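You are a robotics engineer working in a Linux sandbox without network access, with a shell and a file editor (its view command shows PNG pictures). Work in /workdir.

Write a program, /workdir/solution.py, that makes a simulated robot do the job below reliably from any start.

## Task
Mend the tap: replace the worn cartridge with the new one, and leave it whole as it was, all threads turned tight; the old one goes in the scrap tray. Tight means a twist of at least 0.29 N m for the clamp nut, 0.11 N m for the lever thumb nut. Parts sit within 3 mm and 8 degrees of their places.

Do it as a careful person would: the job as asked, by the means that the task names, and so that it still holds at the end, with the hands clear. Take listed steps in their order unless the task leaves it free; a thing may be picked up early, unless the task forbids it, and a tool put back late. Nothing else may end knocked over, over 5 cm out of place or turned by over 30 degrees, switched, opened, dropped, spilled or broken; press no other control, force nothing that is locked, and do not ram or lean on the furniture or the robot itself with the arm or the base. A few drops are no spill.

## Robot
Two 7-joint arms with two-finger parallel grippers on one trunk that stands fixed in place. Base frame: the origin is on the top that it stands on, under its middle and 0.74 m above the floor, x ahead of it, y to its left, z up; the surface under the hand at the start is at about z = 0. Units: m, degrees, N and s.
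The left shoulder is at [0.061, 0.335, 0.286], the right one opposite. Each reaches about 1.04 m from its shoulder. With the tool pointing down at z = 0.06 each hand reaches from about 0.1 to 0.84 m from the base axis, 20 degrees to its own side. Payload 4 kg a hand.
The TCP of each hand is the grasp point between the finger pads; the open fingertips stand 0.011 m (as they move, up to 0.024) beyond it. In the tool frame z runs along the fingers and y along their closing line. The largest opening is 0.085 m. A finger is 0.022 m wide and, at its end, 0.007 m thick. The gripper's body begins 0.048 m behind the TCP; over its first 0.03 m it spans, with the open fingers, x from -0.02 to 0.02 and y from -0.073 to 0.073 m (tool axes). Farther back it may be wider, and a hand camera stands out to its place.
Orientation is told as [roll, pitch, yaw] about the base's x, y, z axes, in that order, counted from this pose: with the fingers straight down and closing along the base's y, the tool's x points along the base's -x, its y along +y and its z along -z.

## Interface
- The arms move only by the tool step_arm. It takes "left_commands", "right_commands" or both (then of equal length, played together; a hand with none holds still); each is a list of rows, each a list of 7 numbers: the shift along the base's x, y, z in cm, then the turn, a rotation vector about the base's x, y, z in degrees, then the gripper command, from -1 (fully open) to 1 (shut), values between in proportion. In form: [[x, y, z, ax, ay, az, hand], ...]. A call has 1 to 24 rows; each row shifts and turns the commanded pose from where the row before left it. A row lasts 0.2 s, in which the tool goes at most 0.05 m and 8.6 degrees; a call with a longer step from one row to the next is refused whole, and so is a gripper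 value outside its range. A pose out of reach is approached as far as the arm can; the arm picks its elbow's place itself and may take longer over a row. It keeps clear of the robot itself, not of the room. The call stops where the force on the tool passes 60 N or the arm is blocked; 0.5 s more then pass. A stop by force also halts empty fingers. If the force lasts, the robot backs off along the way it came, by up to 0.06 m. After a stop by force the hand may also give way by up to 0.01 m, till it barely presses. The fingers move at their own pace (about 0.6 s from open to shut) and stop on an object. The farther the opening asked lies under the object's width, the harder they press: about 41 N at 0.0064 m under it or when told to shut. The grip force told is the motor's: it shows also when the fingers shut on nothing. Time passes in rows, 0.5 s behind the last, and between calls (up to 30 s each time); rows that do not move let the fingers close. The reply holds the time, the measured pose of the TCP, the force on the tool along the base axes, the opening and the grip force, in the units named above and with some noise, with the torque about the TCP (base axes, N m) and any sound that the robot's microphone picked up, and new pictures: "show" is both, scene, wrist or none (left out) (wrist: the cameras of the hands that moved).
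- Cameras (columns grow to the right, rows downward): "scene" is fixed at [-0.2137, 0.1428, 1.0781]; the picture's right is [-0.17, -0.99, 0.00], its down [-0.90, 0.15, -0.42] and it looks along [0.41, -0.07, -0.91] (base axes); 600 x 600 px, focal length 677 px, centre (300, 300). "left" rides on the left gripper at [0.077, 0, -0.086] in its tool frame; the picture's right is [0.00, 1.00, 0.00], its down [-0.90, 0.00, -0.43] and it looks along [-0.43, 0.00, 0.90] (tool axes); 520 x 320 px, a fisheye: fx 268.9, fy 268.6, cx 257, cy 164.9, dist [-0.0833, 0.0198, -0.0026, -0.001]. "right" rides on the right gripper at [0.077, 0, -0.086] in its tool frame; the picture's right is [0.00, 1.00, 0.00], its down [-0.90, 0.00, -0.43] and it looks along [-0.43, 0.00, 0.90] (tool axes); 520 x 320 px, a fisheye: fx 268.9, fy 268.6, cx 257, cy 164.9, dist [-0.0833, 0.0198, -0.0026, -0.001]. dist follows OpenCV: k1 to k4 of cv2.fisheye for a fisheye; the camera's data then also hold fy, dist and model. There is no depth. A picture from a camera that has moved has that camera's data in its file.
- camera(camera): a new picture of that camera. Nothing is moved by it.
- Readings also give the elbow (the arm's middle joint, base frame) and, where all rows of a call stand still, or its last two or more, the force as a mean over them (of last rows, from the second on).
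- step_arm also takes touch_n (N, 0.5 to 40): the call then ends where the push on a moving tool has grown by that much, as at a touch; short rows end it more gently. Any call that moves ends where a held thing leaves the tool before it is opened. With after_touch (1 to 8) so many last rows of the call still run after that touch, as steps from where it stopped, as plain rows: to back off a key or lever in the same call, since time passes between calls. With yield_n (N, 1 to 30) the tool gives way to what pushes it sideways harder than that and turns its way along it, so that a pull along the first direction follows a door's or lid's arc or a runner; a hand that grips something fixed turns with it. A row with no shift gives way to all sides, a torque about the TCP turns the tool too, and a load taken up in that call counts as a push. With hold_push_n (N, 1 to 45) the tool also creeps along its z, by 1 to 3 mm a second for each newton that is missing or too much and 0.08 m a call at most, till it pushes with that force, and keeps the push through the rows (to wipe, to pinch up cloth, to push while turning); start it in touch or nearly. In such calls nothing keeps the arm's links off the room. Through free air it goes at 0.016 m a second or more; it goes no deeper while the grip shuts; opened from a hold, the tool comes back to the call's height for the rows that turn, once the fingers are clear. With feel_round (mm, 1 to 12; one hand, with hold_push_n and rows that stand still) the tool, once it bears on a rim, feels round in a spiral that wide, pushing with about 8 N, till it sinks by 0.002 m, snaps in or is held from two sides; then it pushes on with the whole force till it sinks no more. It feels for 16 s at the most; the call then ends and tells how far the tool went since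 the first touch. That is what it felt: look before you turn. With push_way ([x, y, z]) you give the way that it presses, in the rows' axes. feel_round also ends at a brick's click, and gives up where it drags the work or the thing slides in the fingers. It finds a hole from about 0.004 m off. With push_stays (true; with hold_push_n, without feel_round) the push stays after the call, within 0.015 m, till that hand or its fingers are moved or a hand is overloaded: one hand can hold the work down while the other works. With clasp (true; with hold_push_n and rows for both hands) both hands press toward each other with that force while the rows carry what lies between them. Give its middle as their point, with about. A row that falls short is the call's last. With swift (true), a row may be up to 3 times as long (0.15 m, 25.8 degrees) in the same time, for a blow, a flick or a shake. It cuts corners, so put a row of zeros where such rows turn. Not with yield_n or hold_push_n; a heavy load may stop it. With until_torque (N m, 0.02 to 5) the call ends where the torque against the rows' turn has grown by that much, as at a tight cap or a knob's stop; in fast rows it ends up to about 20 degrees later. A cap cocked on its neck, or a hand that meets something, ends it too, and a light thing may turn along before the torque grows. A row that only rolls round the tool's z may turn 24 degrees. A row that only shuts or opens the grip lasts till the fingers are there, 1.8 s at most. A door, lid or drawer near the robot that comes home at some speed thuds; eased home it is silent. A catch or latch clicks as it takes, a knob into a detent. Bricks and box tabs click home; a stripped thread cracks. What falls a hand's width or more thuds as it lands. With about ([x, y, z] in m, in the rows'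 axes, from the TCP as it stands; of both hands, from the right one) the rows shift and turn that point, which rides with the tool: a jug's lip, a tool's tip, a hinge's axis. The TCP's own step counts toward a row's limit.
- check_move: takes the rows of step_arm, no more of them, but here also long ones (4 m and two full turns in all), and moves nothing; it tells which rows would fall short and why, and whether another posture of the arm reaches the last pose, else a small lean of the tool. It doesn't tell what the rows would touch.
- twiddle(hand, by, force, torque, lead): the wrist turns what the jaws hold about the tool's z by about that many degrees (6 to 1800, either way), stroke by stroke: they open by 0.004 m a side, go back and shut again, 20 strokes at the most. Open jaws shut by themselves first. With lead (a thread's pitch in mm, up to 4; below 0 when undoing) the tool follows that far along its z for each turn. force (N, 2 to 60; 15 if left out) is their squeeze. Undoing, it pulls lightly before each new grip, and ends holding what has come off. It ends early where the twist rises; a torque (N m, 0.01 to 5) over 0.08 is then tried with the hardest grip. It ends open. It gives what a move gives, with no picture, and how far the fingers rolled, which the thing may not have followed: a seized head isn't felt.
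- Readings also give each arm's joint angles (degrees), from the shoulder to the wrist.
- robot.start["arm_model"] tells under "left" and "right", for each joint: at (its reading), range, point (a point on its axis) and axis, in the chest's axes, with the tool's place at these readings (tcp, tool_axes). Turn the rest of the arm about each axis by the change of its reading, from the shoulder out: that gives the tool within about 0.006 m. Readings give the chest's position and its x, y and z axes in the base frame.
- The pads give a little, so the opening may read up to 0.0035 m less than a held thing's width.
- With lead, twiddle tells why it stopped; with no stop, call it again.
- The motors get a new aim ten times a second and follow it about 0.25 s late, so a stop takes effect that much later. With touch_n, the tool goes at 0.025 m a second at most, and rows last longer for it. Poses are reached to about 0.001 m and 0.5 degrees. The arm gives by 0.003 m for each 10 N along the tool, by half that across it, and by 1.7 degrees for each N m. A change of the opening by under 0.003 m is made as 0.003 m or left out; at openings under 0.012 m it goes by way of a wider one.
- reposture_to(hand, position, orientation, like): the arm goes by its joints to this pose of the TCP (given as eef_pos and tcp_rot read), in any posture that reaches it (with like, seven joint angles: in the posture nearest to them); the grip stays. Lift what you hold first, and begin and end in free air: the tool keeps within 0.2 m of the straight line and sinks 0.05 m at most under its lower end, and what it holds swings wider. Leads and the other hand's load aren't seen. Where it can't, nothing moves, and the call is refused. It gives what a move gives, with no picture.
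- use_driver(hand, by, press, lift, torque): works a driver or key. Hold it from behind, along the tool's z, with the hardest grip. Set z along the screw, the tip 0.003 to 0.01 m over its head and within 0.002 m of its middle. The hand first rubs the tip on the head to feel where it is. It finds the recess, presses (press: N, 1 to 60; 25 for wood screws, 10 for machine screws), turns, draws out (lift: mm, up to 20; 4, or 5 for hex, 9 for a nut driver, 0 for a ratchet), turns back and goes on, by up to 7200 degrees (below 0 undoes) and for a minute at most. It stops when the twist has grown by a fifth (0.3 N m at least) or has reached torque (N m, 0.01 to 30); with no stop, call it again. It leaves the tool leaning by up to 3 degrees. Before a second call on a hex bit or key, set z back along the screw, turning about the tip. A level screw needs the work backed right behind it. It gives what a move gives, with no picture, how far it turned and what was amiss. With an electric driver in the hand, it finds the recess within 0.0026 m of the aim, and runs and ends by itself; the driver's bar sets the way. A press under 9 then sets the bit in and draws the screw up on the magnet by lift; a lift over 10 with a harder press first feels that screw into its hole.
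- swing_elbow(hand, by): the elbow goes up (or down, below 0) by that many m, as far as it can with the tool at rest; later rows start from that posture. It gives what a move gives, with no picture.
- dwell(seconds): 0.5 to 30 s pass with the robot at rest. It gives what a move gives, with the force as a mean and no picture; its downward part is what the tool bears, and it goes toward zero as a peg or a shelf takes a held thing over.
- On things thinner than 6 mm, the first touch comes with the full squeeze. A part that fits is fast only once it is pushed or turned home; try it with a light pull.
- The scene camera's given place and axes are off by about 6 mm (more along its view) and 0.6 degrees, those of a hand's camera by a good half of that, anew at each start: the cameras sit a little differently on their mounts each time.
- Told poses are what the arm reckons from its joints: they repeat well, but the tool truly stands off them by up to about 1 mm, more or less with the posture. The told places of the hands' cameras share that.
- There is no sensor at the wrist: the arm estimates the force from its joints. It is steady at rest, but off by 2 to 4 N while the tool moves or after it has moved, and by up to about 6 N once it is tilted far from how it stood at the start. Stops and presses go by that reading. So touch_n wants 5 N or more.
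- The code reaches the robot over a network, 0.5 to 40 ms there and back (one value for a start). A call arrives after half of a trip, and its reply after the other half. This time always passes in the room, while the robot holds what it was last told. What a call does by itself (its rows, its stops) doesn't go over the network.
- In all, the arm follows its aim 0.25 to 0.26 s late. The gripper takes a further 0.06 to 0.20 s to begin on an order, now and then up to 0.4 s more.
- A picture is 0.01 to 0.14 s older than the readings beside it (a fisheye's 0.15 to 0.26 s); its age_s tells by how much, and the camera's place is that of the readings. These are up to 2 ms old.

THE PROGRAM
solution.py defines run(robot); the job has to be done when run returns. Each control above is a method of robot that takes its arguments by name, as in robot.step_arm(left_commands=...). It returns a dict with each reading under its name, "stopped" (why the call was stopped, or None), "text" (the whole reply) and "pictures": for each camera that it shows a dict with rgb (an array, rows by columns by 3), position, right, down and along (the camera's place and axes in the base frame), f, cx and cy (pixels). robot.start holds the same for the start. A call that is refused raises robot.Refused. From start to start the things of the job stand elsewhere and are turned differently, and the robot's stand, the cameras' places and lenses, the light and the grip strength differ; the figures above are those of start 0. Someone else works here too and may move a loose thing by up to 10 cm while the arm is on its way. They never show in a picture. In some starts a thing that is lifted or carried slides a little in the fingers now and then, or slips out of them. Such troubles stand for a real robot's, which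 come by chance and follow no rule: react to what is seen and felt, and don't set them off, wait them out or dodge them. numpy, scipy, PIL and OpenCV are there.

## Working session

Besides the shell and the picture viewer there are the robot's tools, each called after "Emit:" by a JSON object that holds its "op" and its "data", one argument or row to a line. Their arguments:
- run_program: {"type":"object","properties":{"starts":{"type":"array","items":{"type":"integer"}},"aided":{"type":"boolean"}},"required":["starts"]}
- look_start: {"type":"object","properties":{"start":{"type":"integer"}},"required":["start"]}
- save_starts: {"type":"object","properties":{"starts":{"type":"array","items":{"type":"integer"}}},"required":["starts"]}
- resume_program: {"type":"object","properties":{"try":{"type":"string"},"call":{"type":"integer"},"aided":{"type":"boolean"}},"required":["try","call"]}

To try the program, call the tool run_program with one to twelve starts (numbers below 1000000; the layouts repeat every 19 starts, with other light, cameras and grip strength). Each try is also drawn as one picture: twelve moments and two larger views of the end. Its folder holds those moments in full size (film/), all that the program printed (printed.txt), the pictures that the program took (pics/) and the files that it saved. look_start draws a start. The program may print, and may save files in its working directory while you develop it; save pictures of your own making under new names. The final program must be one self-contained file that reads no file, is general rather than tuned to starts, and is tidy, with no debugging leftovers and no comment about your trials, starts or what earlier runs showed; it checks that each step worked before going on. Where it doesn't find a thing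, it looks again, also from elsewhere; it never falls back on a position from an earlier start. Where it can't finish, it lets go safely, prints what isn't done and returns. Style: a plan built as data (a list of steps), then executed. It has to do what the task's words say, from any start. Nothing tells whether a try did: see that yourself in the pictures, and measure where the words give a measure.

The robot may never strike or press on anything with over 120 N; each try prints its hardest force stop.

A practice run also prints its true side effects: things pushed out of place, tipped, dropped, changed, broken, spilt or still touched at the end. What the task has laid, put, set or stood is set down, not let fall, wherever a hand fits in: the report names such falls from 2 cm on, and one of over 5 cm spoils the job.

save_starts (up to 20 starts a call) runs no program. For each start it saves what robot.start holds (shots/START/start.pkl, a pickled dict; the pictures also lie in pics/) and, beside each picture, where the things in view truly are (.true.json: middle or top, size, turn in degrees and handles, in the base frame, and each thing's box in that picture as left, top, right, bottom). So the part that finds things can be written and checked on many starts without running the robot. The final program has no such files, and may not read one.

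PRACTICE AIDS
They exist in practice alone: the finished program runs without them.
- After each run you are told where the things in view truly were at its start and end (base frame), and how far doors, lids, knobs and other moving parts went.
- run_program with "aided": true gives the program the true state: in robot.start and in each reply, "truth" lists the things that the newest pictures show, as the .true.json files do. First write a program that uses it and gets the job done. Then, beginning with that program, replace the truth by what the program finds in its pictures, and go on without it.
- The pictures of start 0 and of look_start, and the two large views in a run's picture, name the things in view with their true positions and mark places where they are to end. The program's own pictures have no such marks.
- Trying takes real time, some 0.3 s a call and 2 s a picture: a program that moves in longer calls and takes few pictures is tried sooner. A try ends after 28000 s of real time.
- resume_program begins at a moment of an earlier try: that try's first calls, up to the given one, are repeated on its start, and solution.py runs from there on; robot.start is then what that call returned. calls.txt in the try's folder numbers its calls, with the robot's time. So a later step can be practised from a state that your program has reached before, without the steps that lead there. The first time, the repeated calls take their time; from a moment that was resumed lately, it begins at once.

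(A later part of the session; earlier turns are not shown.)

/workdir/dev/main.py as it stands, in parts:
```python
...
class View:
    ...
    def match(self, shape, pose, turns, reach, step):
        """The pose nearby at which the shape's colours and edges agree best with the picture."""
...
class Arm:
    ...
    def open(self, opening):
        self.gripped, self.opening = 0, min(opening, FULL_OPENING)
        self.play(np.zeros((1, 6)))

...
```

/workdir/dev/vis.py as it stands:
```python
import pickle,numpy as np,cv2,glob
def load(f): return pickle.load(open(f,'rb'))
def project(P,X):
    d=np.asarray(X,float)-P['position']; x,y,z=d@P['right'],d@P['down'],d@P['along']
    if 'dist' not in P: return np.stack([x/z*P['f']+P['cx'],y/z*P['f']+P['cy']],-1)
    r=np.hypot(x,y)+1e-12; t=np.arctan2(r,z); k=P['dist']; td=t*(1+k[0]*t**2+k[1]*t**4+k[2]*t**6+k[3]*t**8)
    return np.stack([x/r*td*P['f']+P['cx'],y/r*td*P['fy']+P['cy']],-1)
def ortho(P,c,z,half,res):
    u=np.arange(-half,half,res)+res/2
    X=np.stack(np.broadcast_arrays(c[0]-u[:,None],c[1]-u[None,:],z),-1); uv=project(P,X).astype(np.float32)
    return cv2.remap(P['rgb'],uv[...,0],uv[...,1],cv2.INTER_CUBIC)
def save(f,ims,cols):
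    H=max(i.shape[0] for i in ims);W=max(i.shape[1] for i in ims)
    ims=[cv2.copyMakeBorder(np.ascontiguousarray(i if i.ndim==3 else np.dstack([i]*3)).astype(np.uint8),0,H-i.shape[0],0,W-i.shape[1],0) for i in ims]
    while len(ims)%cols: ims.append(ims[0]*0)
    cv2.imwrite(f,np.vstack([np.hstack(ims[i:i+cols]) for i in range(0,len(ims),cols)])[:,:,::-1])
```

```bash
cd /workdir && awk '/DROP worn/{f=1} f&&n++<32' runs/034_start101/log.txt | cut -c1-230; echo; awk '/fit the new/{f=1} f&&n++<48' runs/034_start108/log.txt | cut -c1-230
```

```text
   DROP worn cartridge [245. 159. 250.] 223
224 glide<travel<scrap t401 p 244.8 158.9 249.6 r 0.1 -0.2 -86.7 F 0 -0 0 T -0.10 o 0.0 g34 q7 14 q5 13 q6 76 ey -0.14 
   SETBACK the part slipped in the fingers
225 open<release<let_go t402 p 244.8 158.8 249.6 r 0.1 -0.2 -86.7 F -0 -0 0 T -0.10 o 38.7 g0 q7 14 q5 13 q6 76 ey -0.14 
227 glide<travel<sightings t403 p 244.6 159.8 250.0 r 0.1 0.2 -110.8 F 1 1 -0 T 0.02 o 38.7 g0 q7 -7 q5 10 q6 75 ey -0.14 
228 rest<shoot<look t405 p 244.9 159.6 250.0 r 0.1 0.2 -110.7 F 1 1 0 T 0.03 o 38.7 g0 q7 -7 q5 10 q6 75 ey -0.14 
229 go_to_lookout<sightings<locate t412 p 420.9 -100.9 360.1 r -0.3 -0.3 95.2 F 0 1 1 T -0.20 o 85.3 g0 q7 -112 q5 -5 q6 86 ey -0.25 
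230 rest<shoot<look t413 p 421.0 -100.7 360.1 r -0.3 -0.2 95.2 F -0 1 0 T -0.22 o 85.3 g0 q7 -112 q5 -5 q6 86 ey -0.25 
   NOTE worn cartridge 0.53 side [248.9  66.5   0. ] 116.5 err [-0.1  3.5  2. ] 89.5 tilt 90 MOVED @locate 230
232 glide<travel<hover t421 p 221.0 99.1 249.8 r 0.1 0.0 133.0 F 2 -0 -0 T -0.08 o 85.3 g0 q7 -114 q5 -2 q6 69 ey -0.17 
233 hover<locate<scrap t422 p 221.4 99.1 105.4 r 0.2 -0.1 133.0 F 2 -1 -0 T -0.17 o 85.3 g0 q7 -113 q5 -3 q6 46 ey -0.11 
234 rest<shoot<look t423 p 221.2 98.8 105.4 r 0.1 -0.1 133.0 F 2 -1 -0 T -0.13 o 85.3 g0 q7 -113 q5 -3 q6 46 ey -0.11 
   NOTE worn cartridge 0.66 side [247.4  69.1   0. ] 117.0 err [-1.6  6.1  2. ] -90.0 tilt 90  @examine 234
236 rise<travel<sightings t426 p 221.2 98.8 249.6 r 0.3 0.0 133.0 F 1 0 -2 T -0.08 o 44.7 g0 q7 -114 q5 -2 q6 69 ey -0.17 
237 glide<travel<sightings t431 p 246.9 68.8 248.9 r 0.1 0.2 -63.0 F 1 1 0 T -0.03 o 44.7 g0 q7 40 q5 13 q6 68 ey -0.22 
238 rest<shoot<look t432 p 246.7 69.0 248.9 r 0.1 0.1 -63.2 F 1 1 0 T -0.03 o 44.7 g0 q7 40 q5 13 q6 69 ey -0.22 
   NOTE worn cartridge 0.65 side [246.5  69.1   0. ] 117.5 err [-2.5  6.1  2. ] -89.5 tilt 90  @locate 238
240 raise_elbow<glide<travel t436 p 246.6 69.1 249.0 r 0.1 0.1 -63.2 F 2 -0 1 T 0.04 o 44.7 g0 q7 45 q5 7 q6 68 ey -0.21 ['right hand out of reach, approached as far as the arm can: row 1']
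241 glide<travel<hover t437 p 275.9 10.2 250.4 r -0.1 0.0 -66.5 F 3 -0 0 T 0.01 o 44.7 g0 q7 52 q5 4 q6 66 ey -0.25 
242 hover<locate<fetch t439 p 276.2 10.5 104.7 r -0.1 -0.2 -66.4 F -0 0 0 T 0.05 o 44.7 g0 q7 47 q5 10 q6 41 ey -0.18 
243 rest<shoot<look t440 p 276.3 10.6 105.1 r -0.1 -0.1 -66.4 F -0 0 0 T 0.05 o 44.7 g0 q7 47 q5 10 q6 41 ey -0.18 
   NOTE worn cartridge 0.68 side [247.   69.1   0. ] 117.5 err [-2.   6.1  2. ] -89.5 tilt 90  @examine 243
245 rise<travel<pick t442 p 275.6 10.9 250.3 r 0.0 0.0 -66.4 F 0 -2 0 T -0.14 o 44.7 g0 q7 51 q5 5 q6 66 ey -0.25 
246 glide<travel<pick t444 p 246.8 68.3 250.6 r -0.1 0.1 -62.8 F 0 -1 -1 T 0.02 o 44.7 g0 q7 47 q5 6 q6 68 ey -0.21 
247 pick<fetch<scrap t445 p 247.0 68.7 96.0 r -0.2 0.0 -62.7 F 1 -1 0 T -0.04 o 44.7 g0 q7 42 q5 11 q6 43 ey -0.14 
248 lower<pick<fetch t447 p 246.6 68.6 64.7 r -0.2 0.0 -62.7 F 2 -2 1 T 0.07 o 44.5 g0 q7 41 q5 13 q6 38 ey -0.12 
249 rest<shoot<look t448 p 246.7 68.9 65.4 r -0.1 0.1 -62.7 F 2 -2 1 T 0.06 o 44.7 g0 q7 41 q5 13 q6 38 ey -0.12 
   NOTE worn cartridge 0.70 side [247.2  68.4   0. ] 117.0 err [-1.8  5.4  2. ] -90.0 tilt 90  @pick 249
250 pick<fetch<scrap t450 p 247.7 67.7 65.3 r -0.1 0.1 -62.8 F 1 -2 1 T 0.02 o 44.7 g0 q7 41 q5 13 q6 38 ey -0.12 
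251 lower<pick<fetch t451 p 247.5 68.7 49.6 r -0.1 0.1 -62.7 F 0 -2 0 T 0.09 o 44.7 g0 q7 41 q5 13 q6 36 ey -0.11 
252 rest<shoot<look t452 p 247.7 68.7 50.0 r -0.1 0.1 -62.7 F 0 -2 0 T 0.08 o 44.7 g0 q7 41 q5 13 q6 36 ey -0.11 
   NOTE worn cartridge 0.71 side [247.4  68.4   0. ] 117.0 err [-1.6  5.4  2. ] -90.0 tilt 90  @pick 252

## fit the new cartridge
240 glide<travel<sightings t426 p 248.3 56.7 249.5 r 0.1 0.0 -116.1 F 0 0 0 T -0.07 o 44.4 g0 q7 -8 q5 8 q6 67 ey -0.22 
241 rest<shoot<look t427 p 248.3 56.6 249.6 r 0.1 0.1 -116.0 F 0 0 -0 T -0.06 o 44.4 g0 q7 -8 q5 8 q6 67 ey -0.22 
   NOTE new cartridge 0.63 up [226.4  58.7   0. ] 0.0 err [-0.6  0.7  0. ] 25.0 tilt 0 MOVED @locate 241
243 glide<travel<hover t428 p 198.3 -1.2 250.3 r 0.1 -0.1 -113.0 F 0 1 0 T 0.08 o 44.4 g0 q7 -6 q5 5 q6 64 ey -0.27 
244 hover<locate<fetch t429 p 198.1 -0.7 159.2 r 0.1 -0.4 -113.0 F 0 1 0 T -0.02 o 44.4 g0 q7 -11 q5 10 q6 48 ey -0.23 
245 rest<shoot<look t430 p 198.0 -0.8 159.2 r 0.1 -0.3 -113.0 F 0 1 0 T -0.02 o 44.4 g0 q7 -11 q5 10 q6 47 ey -0.23 
   NOTE new cartridge 0.71 up [225.7  58.4   0. ] 154.0 err [-1.3  0.4  0. ] -1.0 tilt 0  @examine 245
247 rise<travel<pick t432 p 197.6 -0.8 250.5 r 0.1 -0.2 -113.0 F 1 2 -0 T -0.15 o 44.4 g0 q7 -6 q5 6 q6 64 ey -0.27 
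248 glide<travel<pick t434 p 226.3 58.5 249.9 r 0.1 -0.2 -112.9 F 1 -0 -0 T 0.03 o 44.4 g0 q7 -7 q5 8 q6 67 ey -0.22 
249 pick<fetch<fit t435 p 226.0 58.4 149.1 r 0.1 -0.1 -112.9 F 2 0 1 T 0.02 o 44.4 g0 q7 -11 q5 12 q6 50 ey -0.18 
250 lower<pick<fetch t437 p 226.2 57.9 118.6 r 0.1 -0.1 -112.9 F 0 0 1 T -0.08 o 44.4 g0 q7 -12 q5 13 q6 45 ey -0.16 
251 rest<shoot<look t438 p 226.2 57.9 119.1 r 0.1 -0.1 -112.9 F 0 0 1 T -0.08 o 44.4 g0 q7 -12 q5 13 q6 45 ey -0.16 
   NOTE new cartridge 0.78 up [225.7  57.9   0. ] 154.0 err [-1.3 -0.1  0. ] -1.0 tilt 0  @pick 251
252 pick<fetch<fit t439 p 225.7 58.4 118.8 r 0.2 0.4 -113.4 F 1 0 1 T -0.09 o 44.4 g0 q7 -13 q5 13 q6 44 ey -0.16 
253 lower<pick<fetch t441 p 225.4 58.2 92.6 r 0.2 0.4 -113.4 F 1 0 0 T -0.12 o 44.4 g0 q7 -14 q5 15 q6 40 ey -0.15 
254 rest<shoot<look t442 p 225.4 58.3 92.6 r 0.2 0.4 -113.4 F 1 0 0 T -0.11 o 44.4 g0 q7 -14 q5 15 q6 40 ey -0.15 
   NOTE new cartridge 0.76 up [226.   57.6   0. ] 154.0 err [-1.  -0.4  0. ] -1.0 tilt 0  @pick 254
255 pick<fetch<fit t443 p 226.3 57.8 92.9 r -0.4 0.1 -112.9 F 1 0 0 T -0.09 o 44.4 g0 q7 -13 q5 14 q6 41 ey -0.15 
256 lower<pick<fetch t444 p 226.4 57.0 65.7 r -0.4 0.0 -112.9 F 1 1 0 T 0.02 o 44.4 g0 q7 -14 q5 16 q6 36 ey -0.13 
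257 rest<shoot<look t446 p 226.5 57.3 66.1 r -0.4 0.0 -112.9 F 1 1 0 T 0.01 o 44.4 g0 q7 -14 q5 16 q6 36 ey -0.13 
   NOTE new cartridge 0.76 up [225.8  57.4   0. ] 154.0 err [-1.2 -0.6  0. ] -1.0 tilt 0  @pick 257
258 pick<fetch<fit t446 p 225.5 57.7 65.9 r 0.1 -0.1 -112.9 F 1 1 -0 T -0.02 o 44.4 g0 q7 -14 q5 16 q6 37 ey -0.13 
259 open<grip<pick t448 p 225.5 57.5 65.9 r 0.0 -0.1 -113.3 F 1 1 0 T 0.01 o 24.0 g45 q7 -15 q5 16 q6 37 ey -0.13 
260 rise<travel<insert t449 p 225.5 57.3 250.4 r 0.1 -0.1 -113.3 F 1 0 -1 T -0.08 o 24.0 g45 q7 -8 q5 8 q6 67 ey -0.22 
261 glide<travel<insert t451 p 249.7 144.4 249.9 r 0.4 -0.5 -145.2 F 2 0 0 T 0.01 o 0.0 g33 q7 -39 q5 7 q6 74 ey -0.14 ['heard: thud', 'stopped in row 5 (right hand): the held thing left the tool; the commanded pose is now the mea
262 glide<travel<insert t453 p 249.9 144.4 249.9 r 0.5 -0.5 -145.2 F 2 0 0 T 0.04 o 0.0 g34 q7 -39 q5 7 q6 74 ey -0.14 
   SETBACK the part slipped in the fingers
263 open<release<let_go t454 p 249.9 144.4 249.8 r 0.5 -0.5 -145.2 F 2 0 0 T 0.04 o 38.8 g0 q7 -39 q5 7 q6 74 ey -0.14 
265 glide<travel<sightings t455 p 249.9 144.5 249.4 r 0.0 0.1 -121.6 F 1 1 0 T -0.08 o 44.0 g0 q7 -18 q5 10 q6 74 ey -0.15 
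266 rest<shoot<look t456 p 249.6 144.5 249.8 r 0.0 0.1 -121.8 F 1 1 0 T -0.09 o 44.0 g0 q7 -18 q5 10 q6 74 ey -0.15 
   NOTE new cartridge 0.62 side [211.1 191.7   0. ] 80.0 err [ 0.1  7.7 10. ] -90.0 tilt 90 MOVED @locate 266
268 glide<travel<hover t462 p 171.9 142.2 250.2 r 0.0 0.0 -125.6 F 1 1 0 T -0.10 o 44.0 g0 q7 -30 q5 9 q6 72 ey -0.16 
269 hover<locate<fetch t464 p 172.3 142.2 105.2 r -0.1 -0.2 -125.6 F 1 1 1 T -0.03 o 44.0 g0 q7 -33 q5 13 q6 50 ey -0.10 
270 rest<shoot<look t465 p 172.3 142.2 105.8 r -0.1 -0.1 -125.5 F 1 1 0 T -0.04 o 44.0 g0 q7 -33 q5 13 q6 49 ey -0.10 
   NOTE new cartridge 0.64 side [210.8 190.7   0. ] 80.5 err [-0.2  6.7 10. ] -89.5 tilt 90  @examine 270
272 rise<travel<pick t467 p 172.1 142.1 249.5 r -0.2 -0.1 -125.5 F 2 1 1 T -0.10 o 44.0 g0 q7 -30 q5 9 q6 71 ey -0.16 
273 glide<travel<pick t468 p 210.5 190.9 249.9 r -0.1 -0.1 -99.6 F -0 -0 -1 T -0.06 o 44.0 g0 q7 -3 q5 14 q6 78 ey -0.12 
274 pick<fetch<fit t470 p 210.8 190.9 93.8 r -0.1 -0.1 -99.7 F 1 -0 1 T -0.10 o 44.0 g0 q7 -7 q5 18 q6 55 ey -0.07 
275 lower<pick<fetch t472 p 210.2 190.6 63.7 r -0.1 -0.1 -99.7 F 2 0 0 T -0.01 o 44.0 g0 q7 -8 q5 19 q6 51 ey -0.06 
276 rest<shoot<look t473 p 210.1 190.6 64.3 r -0.1 0.0 -99.8 F 2 0 0 T -0.02 o 44.0 g0 q7 -8 q5 19 q6 51 ey -0.06 
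277 lower<pick<fetch t476 p 210.0 191.1 52.0 r 0.1 0.0 -99.8 F 0 -1 4 T -0.16 o 44.0 g1 q7 -8 q5 19 q6 50 ey -0.05 
278 rest<shoot<look t477 p 210.0 191.2 52.0 r 0.1 0.0 -99.8 F 0 -1 4 T -0.15 o 44.0 g0 q7 -8 q5 19 q6 50 ey -0.05 
279 lower<pick<fetch t479 p 210.9 191.4 52.0 r 0.3 0.1 -99.8 F 1 0 1 T -0.12 o 44.0 g0 q7 -8 q5 19 q6 50 ey -0.05 ["stopped in row 3 (right hand): the force on the tool changed by as much as was asked; the commanded pose now lies 
281 rise<travel<sightings t482 p 210.7 190.6 248.9 r 0.1 0.0 -99.8 F 2 1 -0 T -0.03 o 44.0 g0 q7 -3 q5 14 q6 77 ey -0.12 
282 glide<travel<sightings t483 p 211.5 189.9 249.9 r 0.1 0.0 -99.3 F 1 1 -1 T 0.00 o 44.0 g0 q7 -3 q5 14 q6 77 ey -0.12 
283 rest<shoot<look t484 p 211.5 189.9 249.8 r 0.1 0.0 -99.3 F 2 1 -0 T 0.01 o 44.0 g0 q7 -3 q5 14 q6 77 ey -0.12 
   NOTE new cartridge 0.57 side [210.  192.1   0. ] 81.0 err [-1.   8.1 10. ] -89.0 tilt 90  @locate 283
```

```bash
cd /workdir && awk '/fit the thumb/{f=1} f&&n++<30' runs/034_start100/log.txt | cut -c1-230; cat dev/crop2.py dev/show.py
```

```text
## fit the thumb nut
520 glide<travel<sightings t881 p 361.2 161.2 249.8 r 0.0 -0.2 118.6 F 0 -0 2 T 0.05 o 39.9 g0 q7 -116 q5 -6 q6 80 ey -0.10 
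521 rest<shoot<look t882 p 361.2 161.4 249.7 r 0.0 -0.2 118.7 F 0 -0 3 T 0.07 o 39.9 g0 q7 -116 q5 -6 q6 80 ey -0.10 
   NOTE thumb nut 0.70 up [362.2 160.7   5. ] 0.0 err [ 1.2  0.7 -0. ] -0.0 tilt 0  @locate 521
523 glide<travel<pick t884 p 361.9 160.5 250.2 r -0.1 0.1 118.4 F 1 1 2 T 0.08 o 39.9 g0 q7 -116 q5 -5 q6 81 ey -0.10 
524 pick<fetch<fit t886 p 361.3 160.6 77.1 r -0.1 0.1 118.4 F -1 -1 3 T 0.06 o 39.9 g0 q7 -115 q5 -7 q6 56 ey -0.05 
525 lower<pick<fetch t888 p 361.6 160.1 59.5 r -0.1 -0.3 118.6 F 0 -1 2 T 0.08 o 39.9 g0 q7 -114 q5 -8 q6 53 ey -0.05 ["stopped in row 7 (right hand): the force on the tool changed by as much as was asked; the commanded pose now l
526 lower<pick<fetch t889 p 361.1 160.6 59.2 r -0.1 -0.7 118.8 F -0 -2 4 T 0.10 o 39.9 g0 q7 -114 q5 -8 q6 53 ey -0.05 ["stopped in row 3 (right hand): the force on the tool changed by as much as was asked; the commanded pose now 
528 rise<travel<sightings t891 p 361.5 159.6 250.1 r -0.2 0.1 118.4 F 0 -0 1 T 0.01 o 39.9 g0 q7 -116 q5 -6 q6 80 ey -0.10 
529 glide<travel<sightings t892 p 361.5 159.7 249.9 r -0.1 0.1 118.4 F 0 -1 2 T 0.02 o 39.9 g0 q7 -116 q5 -6 q6 80 ey -0.10 
530 rest<shoot<look t893 p 361.5 159.7 249.8 r -0.1 0.1 118.4 F 0 -1 2 T 0.02 o 39.9 g0 q7 -116 q5 -6 q6 80 ey -0.10 
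   NOTE thumb nut 0.71 up [362.2 160.3   5. ] 0.0 err [ 1.2  0.3 -0. ] -0.0 tilt 0  @locate 530
532 glide<travel<hover t896 p 297.2 127.5 249.5 r 0.1 0.2 -151.6 F -0 -1 2 T 0.08 o 39.9 g0 q7 -39 q5 6 q6 74 ey -0.15 
533 hover<locate<fetch t898 p 296.9 128.0 80.6 r 0.1 0.1 -151.8 F -0 -1 3 T 0.06 o 39.9 g0 q7 -42 q5 9 q6 49 ey -0.10 
534 rest<shoot<look t899 p 296.8 127.7 80.9 r 0.0 0.1 -151.8 F -1 -1 2 T 0.09 o 39.9 g0 q7 -42 q5 9 q6 49 ey -0.10 
   NOTE thumb nut 0.82 up [360.5 160.5   5. ] 0.0 err [-0.5  0.5 -0. ] -0.0 tilt 0  @examine 534
536 rise<travel<pick t902 p 296.8 128.3 248.8 r 0.1 0.1 -151.7 F -1 0 2 T 0.16 o 39.9 g0 q7 -39 q5 6 q6 74 ey -0.15 
537 glide<travel<pick t905 p 360.4 160.2 249.2 r 0.0 -0.1 118.9 F -0 -1 2 T 0.10 o 39.9 g0 q7 -115 q5 -6 q6 80 ey -0.10 
538 pick<fetch<fit t907 p 360.1 160.3 76.7 r 0.0 -0.1 118.8 F 1 -0 2 T 0.12 o 39.9 g0 q7 -114 q5 -8 q6 56 ey -0.05 
539 lower<pick<fetch t909 p 360.8 160.4 59.5 r 0.0 -0.4 118.8 F -0 -1 3 T 0.21 o 39.9 g0 q7 -113 q5 -9 q6 54 ey -0.05 ["stopped in row 7 (right hand): the force on the tool changed by as much as was asked; the commanded pose now l
540 lower<pick<fetch t910 p 361.0 160.8 59.2 r 0.0 -0.7 119.0 F 0 -1 3 T 0.11 o 39.9 g0 q7 -113 q5 -9 q6 53 ey -0.05 ["stopped in row 3 (right hand): the force on the tool changed by as much as was asked; the commanded pose now li
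542 rise<travel<sightings t913 p 360.0 160.9 248.4 r 0.0 -0.1 118.9 F -0 -0 2 T 0.19 o 39.9 g0 q7 -115 q5 -7 q6 80 ey -0.09 
543 glide<travel<sightings t914 p 360.1 160.9 248.6 r 0.0 -0.1 118.9 F -0 -0 2 T 0.18 o 39.9 g0 q7 -115 q5 -7 q6 80 ey -0.09 
544 rest<shoot<look t916 p 360.2 160.7 249.1 r 0.0 -0.1 118.9 F -0 -1 2 T 0.18 o 39.9 g0 q7 -115 q5 -7 q6 80 ey -0.09 
   NOTE thumb nut 0.72 up [362.2 160.5   5. ] 0.0 err [ 1.2  0.5 -0. ] -0.0 tilt 0  @locate 544
546 glide<travel<hover t919 p 298.3 127.6 250.6 r 0.1 0.3 -151.6 F 0 0 2 T -0.04 o 39.9 g0 q7 -39 q5 6 q6 74 ey -0.15 
547 hover<locate<fetch t921 p 297.6 127.5 81.8 r 0.3 0.0 -151.8 F -1 -0 1 T 0.23 o 39.9 g0 q7 -41 q5 8 q6 49 ey -0.10 
548 rest<shoot<look t922 p 297.6 127.4 82.0 r 0.2 0.1 -151.8 F 0 -1 1 T 0.26 o 39.9 g0 q7 -41 q5 8 q6 49 ey -0.10 
   NOTE thumb nut 0.84 up [360.2 160.1   5. ] 0.0 err [-0.8  0.1 -0. ] -0.0 tilt 0  @examine 548
550 rise<travel<pick t924 p 297.7 128.0 250.3 r 0.2 0.1 -151.8 F 0 -1 3 T 0.02 o 39.9 g0 q7 -39 q5 6 q6 74 ey -0.15 
import sys; sys.path.insert(0,'dev')
from off import *
# crop2.py cols scale half  dir:call:x:y[:z] ...
cols,sc,half=int(sys.argv[1]),float(sys.argv[2]),int(sys.argv[3]); ims=[]
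for a in sys.argv[4:]:
    d,n,*xyz=a.split(':'); d=glob.glob('runs/'+d)[0]; P=load(glob.glob(f'{d}/{int(n):03d}_*.pkl')[0]); v=View(shot(P),mount(d,'00*_survey.pkl'))
    p=np.array([*map(float,xyz),10][:3])/1000; c=v.pixels(p[None])[0]
    im=cv2.getRectSubPix(P['rgb'],(2*half,2*half),(float(c[0]),float(c[1]))); im=cv2.resize(im,None,fx=sc,fy=sc,interpolation=cv2.INTER_CUBIC).copy()
    cv2.putText(im,d[-3:]+':'+n,(3,14),0,0.5,(255,255,0),1); ims.append(im)
save('dev/a.png',ims,cols)
import sys; sys.path.insert(0,'dev')
from vis import *
import os
cols,sc=int(sys.argv[1]),float(sys.argv[2]); ims=[]
for f in sys.argv[3:]:
    P=load(f); im=cv2.resize(P['rgb'],None,fx=sc,fy=sc,interpolation=cv2.INTER_CUBIC).copy()
    cv2.putText(im,f.split('/')[1][9:]+':'+os.path.basename(f)[:-4],(3,14),0,0.5,(255,255,0),1); ims.append(im)
save('dev/a.png',ims,cols)
```

```bash
cd /workdir && awk '$1>=253 && $1<=258' runs/034_start101/log.txt | cut -c1-260; python dev/show.py 3 1 runs/034_start101/243_*.pkl runs/034_start101/252_*.pkl runs/034_start108/270_*.pkl runs/034_start108/278_*.pkl runs/034_start100/521_*.pkl runs/034_start100/534_*.pkl
```

```text
253 pick<fetch<scrap t453 p 247.4 67.8 50.1 r 0.3 -0.2 -63.2 F -0 -1 -0 T 0.05 o 44.7 g0 q7 40 q5 14 q6 36 ey -0.11 
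254 lower<pick<fetch t455 p 247.5 67.7 39.1 r 0.2 -0.2 -63.2 F 3 -1 3 T -0.16 o 44.7 g0 q7 39 q5 14 q6 34 ey -0.11 ["stopped in row 4 (right hand): the force on the tool changed by as much as was asked; the commanded pose now lies on the row's line, as far alo
255 lower<pick<fetch t456 p 247.3 67.9 39.1 r 0.2 -0.2 -63.2 F 1 0 1 T -0.15 o 44.7 g0 q7 39 q5 14 q6 34 ey -0.11 ["stopped in row 2 (right hand): the force on the tool changed by as much as was asked; the commanded pose now lies on the row's line, as far alon
257 rise<travel<sightings t459 p 247.2 68.9 249.0 r 0.3 -0.2 -63.3 F 1 0 -0 T -0.06 o 44.7 g0 q7 45 q5 8 q6 68 ey -0.21 
258 glide<travel<sightings t459 p 247.2 68.8 249.0 r 0.3 -0.2 -63.3 F 1 0 -0 T -0.07 o 44.7 g0 q7 45 q5 8 q6 68 ey -0.21 
```

View /workdir/dev/a.png

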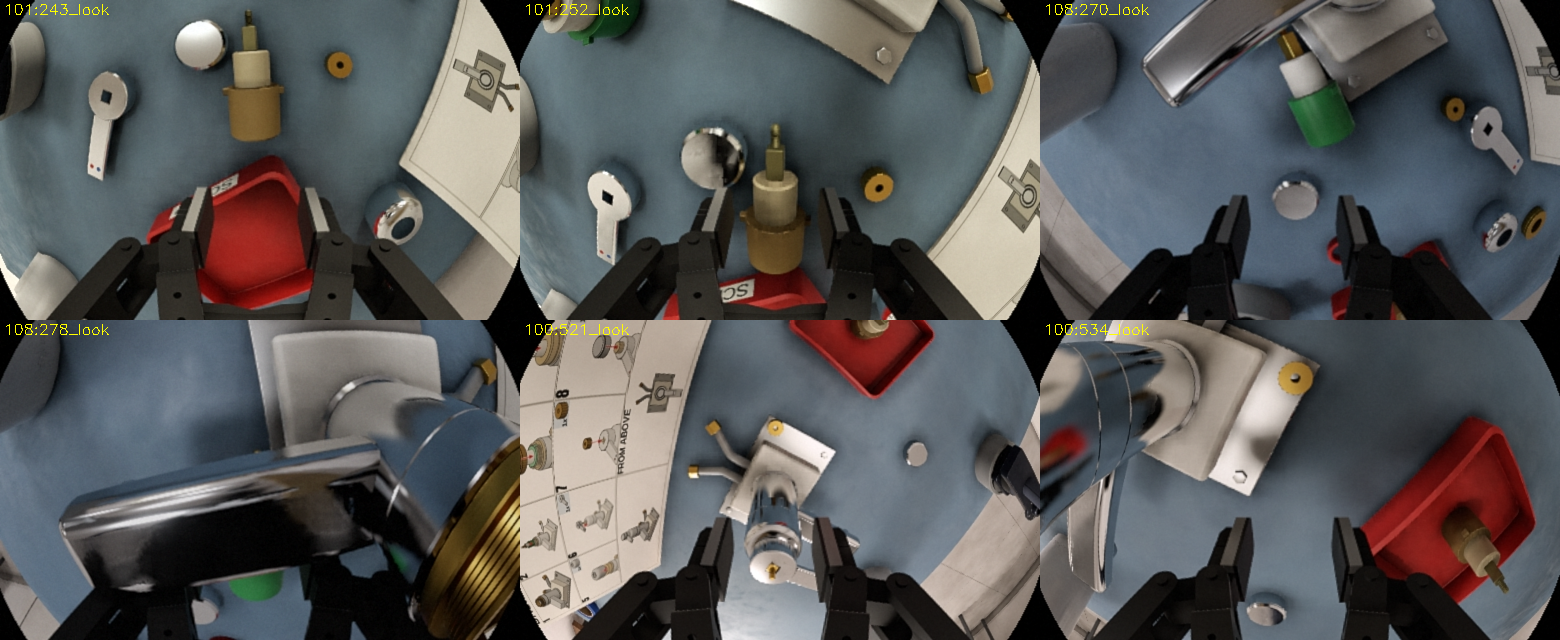

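```bash
cd /workdir && cat > dev/sc2.py <<'E'
import sys,glob,re,collections,numpy as np
D=collections.defaultdict(list)
for d in sorted(sum((glob.glob(a) for a in sys.argv[1:]),[])):
    seen=set()
    for l in open(d+'/log.txt'):
        m=re.match(r'   NOTE (\D+) (\d\.\d+) (\w+) \[ *(\S+) +(\S+).*err \[ *(\S+) +(\S+).*tilt (\d+).*@(\w+) (\d+)',l)
        if m and m[9] in('locate','examine'):
            e=np.hypot(float(m[6]),float(m[7])); k=(m[1],m[3],m[9],round(float(m[4])/30),round(float(m[5])/30))
            if k in seen: continue
            seen.add(k); D[(m[1],m[3],m[9],e<35)].append((float(m[2]),d[-3:]+':'+m[10],m[8]))
for k in sorted(D):
    v=sorted(D[k],reverse=not k[3])
    print(*k,len(v),' '.join(f'{s}({w},{t})' for s,w,t in v[:5]))
E
python dev/sc2.py 'runs/034_*'; grep -c "check X" runs/034_start104/log.txt; awk '/fit the lever/{f=1} f&&n++<22' runs/034_start104/log.txt | cut -c1-150
```

```text
cap inv examine True 1 0.76(103:32,180)
cap side locate False 2 0.45(105:927,90) 0.45(105:1032,90)
cap up examine True 1 0.77(103:657,0)
cap up locate True 8 0.71(103:28,180) 0.72(110:746,0) 0.75(111:633,0) 0.81(103:653,0) 0.83(100:728,0)
clamp nut inv examine True 1 0.89(107:338,180)
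clamp nut side examine True 1 0.52(107:221,124)
clamp nut side locate True 1 0.46(107:217,124)
clamp nut up examine True 5 0.89(100:362,0) 0.9(109:336,0) 0.9(110:301,0) 0.91(107:415,0) 0.91(111:357,0)
clamp nut up locate True 12 0.57(100:342,0) 0.84(107:334,180) 0.86(104:491,0) 0.86(110:297,0) 0.87(102:319,0)
dome inv examine False 1 0.72(105:443,146)
dome inv locate False 1 0.72(105:439,146)
dome side examine True 1 0.45(105:406,146)
dome side locate False 3 0.55(106:145,0) 0.47(102:436,0) 0.45(105:154,146)
dome side locate True 1 0.49(105:147,146)
dome up examine True 6 0.71(102:141,0) 0.72(103:418,0) 0.72(105:523,0) 0.77(107:539,0) 0.78(111:456,0)
dome up locate True 13 0.5(102:137,0) 0.68(103:388,0) 0.76(101:137,0) 0.76(103:414,0) 0.78(103:368,0)
lever inv locate True 1 0.75(106:129,0)
lever side examine True 1 0.73(109:499,90)
lever side locate True 1 0.74(109:495,90)
lever up examine True 8 0.78(105:133,0) 0.79(105:587,0) 0.82(106:133,0) 0.82(109:130,0) 0.82(111:504,0)
lever up locate True 11 0.61(105:129,0) 0.66(105:583,0) 0.72(104:133,0) 0.76(103:464,0) 0.78(110:445,0)
new cartridge side examine True 3 0.64(108:270,90) 0.71(100:262,90) 0.71(104:408,90)
new cartridge side locate True 3 0.54(104:404,90) 0.62(108:266,90) 0.68(100:258,90)
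new cartridge up examine True 14 0.66(103:239,0) 0.67(105:256,0) 0.67(107:247,0) 0.67(110:246,0) 0.71(100:237,0)
new cartridge up locate True 14 0.49(107:243,0) 0.56(103:235,0) 0.6(107:296,0) 0.61(105:252,0) 0.61(110:242,0)
stop ring up examine True 6 0.72(105:172,180) 0.82(109:161,0) 0.82(111:198,0) 0.84(102:393,0) 0.84(104:582,0)
stop ring up locate False 1 0.75(105:381,180)
stop ring up locate True 10 0.71(105:167,180) 0.74(104:578,0) 0.75(110:158,170) 0.76(103:345,0) 0.79(100:433,0)
thumb nut inv examine False 2 0.9(105:685,90) 0.84(110:546,0)
thumb nut inv examine True 1 0.9(106:116,180)
thumb nut side examine True 1 0.84(105:639,90)
thumb nut side locate True 2 0.54(105:720,0) 0.78(105:635,90)
thumb nut up examine True 8 0.82(100:114,0) 0.84(105:813,0) 0.86(110:117,0) 0.9(104:115,0) 0.9(105:116,0)
thumb nut up locate False 2 0.69(110:542,0) 0.58(105:681,90)
thumb nut up locate True 15 0.58(105:735,0) 0.74(100:110,0) 0.77(103:488,0) 0.8(105:112,0) 0.81(105:618,0)
worn cartridge side examine True 4 0.56(104:321,90) 0.61(104:241,90) 0.64(104:301,90) 0.66(101:234,90)
worn cartridge side locate True 4 0.46(104:317,90) 0.47(104:297,90) 0.53(101:230,90) 0.66(104:237,90)
worn cartridge up examine True 1 0.48(104:369,0)
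worn cartridge up locate True 1 0.6(104:365,0)
15
## fit the lever
647 raise_elbow<glide<travel t1117 p 174.5 229.6 250.0 r -0.1 -0.1 -90.0 F -1 1 -1 T -0.14 o 31.2 g0 q7 3 q5 14 q6 81 ey -0.08 ['right hand out of rea
648 glide<travel<sightings t1118 p 133.1 130.9 250.1 r 0.3 15.2 -52.8 F -0 -0 0 T -0.21 o 60.5 g0 q7 45 q5 4 q6 54 ey -0.22 
649 raise_elbow<glide<travel t1120 p 132.8 131.2 250.5 r 0.0 15.0 -53.0 F -1 -1 0 T -0.24 o 60.5 g0 q7 50 q5 -2 q6 55 ey -0.22 ['right hand out of rea
650 glide<travel<sightings t1121 p 89.5 33.1 249.3 r 0.0 30.2 -15.5 F -1 0 -0 T -0.19 o 60.5 g0 q7 104 q5 -18 q6 61 ey -0.27 
651 glide<travel<sightings t1123 p 46.5 -66.1 249.3 r 0.0 45.1 21.8 F 0 0 -0 T -0.22 o 60.5 g0 q7 129 q5 -12 q6 78 ey -0.24 
652 glide<travel<sightings t1125 p 3.4 -165.1 249.5 r -0.2 59.9 58.5 F -0 2 -0 T 0.04 o 60.5 g0 q7 135 q5 -4 q6 90 ey -0.15 
653 rest<shoot<look t1126 p 3.2 -165.1 249.1 r -0.1 59.9 58.5 F -0 2 -1 T -0.05 o 60.5 g0 q7 135 q5 -4 q6 90 ey -0.15 
654 raise_elbow<go_to_lookout<sightings t1130 p 3.2 -165.2 249.1 r -0.2 59.9 58.6 F -1 2 -1 T 0.31 o 60.5 g0 q7 164 q5 -15 q6 95 ey -0.13 ['right hand
655 go_to_lookout<sightings<locate t1136 p 240.5 -126.1 311.6 r 0.2 25.8 -126.2 F -1 1 -1 T -0.07 o 85.1 g0 q7 37 q5 -24 q6 55 ey -0.36 
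656 go_to_lookout<sightings<locate t1140 p 419.1 -97.8 358.1 r 0.3 0.1 95.1 F -1 0 0 T 0.01 o 85.1 g0 q7 -80 q5 -37 q6 100 ey -0.08 
657 rest<shoot<look t1141 p 418.9 -97.9 358.3 r 0.2 0.0 95.2 F -2 0 0 T 0.01 o 85.1 g0 q7 -80 q5 -37 q6 100 ey -0.08 
   NOTE lever 0.74 up [  -3.8 -176.5    0. ] 100.0 err [1.9 4.8 0. ] 1.0 tilt 0  @locate 657
659 glide<travel<hover t1160 p -53.9 -201.4 250.6 r -0.2 0.2 176.4 F -1 0 -0 T -0.10 o 85.1 g0 q7 -40 q5 -32 q6 102 ey -0.39 
660 hover<locate<fetch t1161 p -54.1 -200.7 168.4 r 0.0 0.0 176.3 F -1 -0 1 T -0.11 o 85.1 g0 q7 -35 q5 -40 q6 94 ey -0.37 
661 rest<shoot<look t1162 p -54.2 -200.6 168.9 r -0.1 0.0 176.3 F -1 0 1 T -0.14 o 85.1 g0 q7 -35 q5 -40 q6 94 ey -0.37 
   NOTE lever 0.83 up [  -7.1 -180.9    0. ] 98.5 err [-1.4  0.5  0. ] -0.5 tilt 0  @examine 661
662 check X [   3. -164.   24.   58.   60.    0.]
   SETBACK the lever is out of reach
663 rise<let_go t1166 p -54.1 -200.3 249.7 r -0.2 0.1 176.3 F -1 -1 -1 T 0.04 o 85.1 g0 q7 -40 q5 -32 q6 102 ey -0.39 
664 check X [   3. -164.   24.   58.   60.    0.]
665 go_to_lookout<sightings<locate t1169 p 420.9 -99.8 359.9 r 0.1 0.1 95.1 F -1 0 -0 T -0.02 o 85.1 g0 q7 -81 q5 -36 q6 99 ey -0.08 
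```

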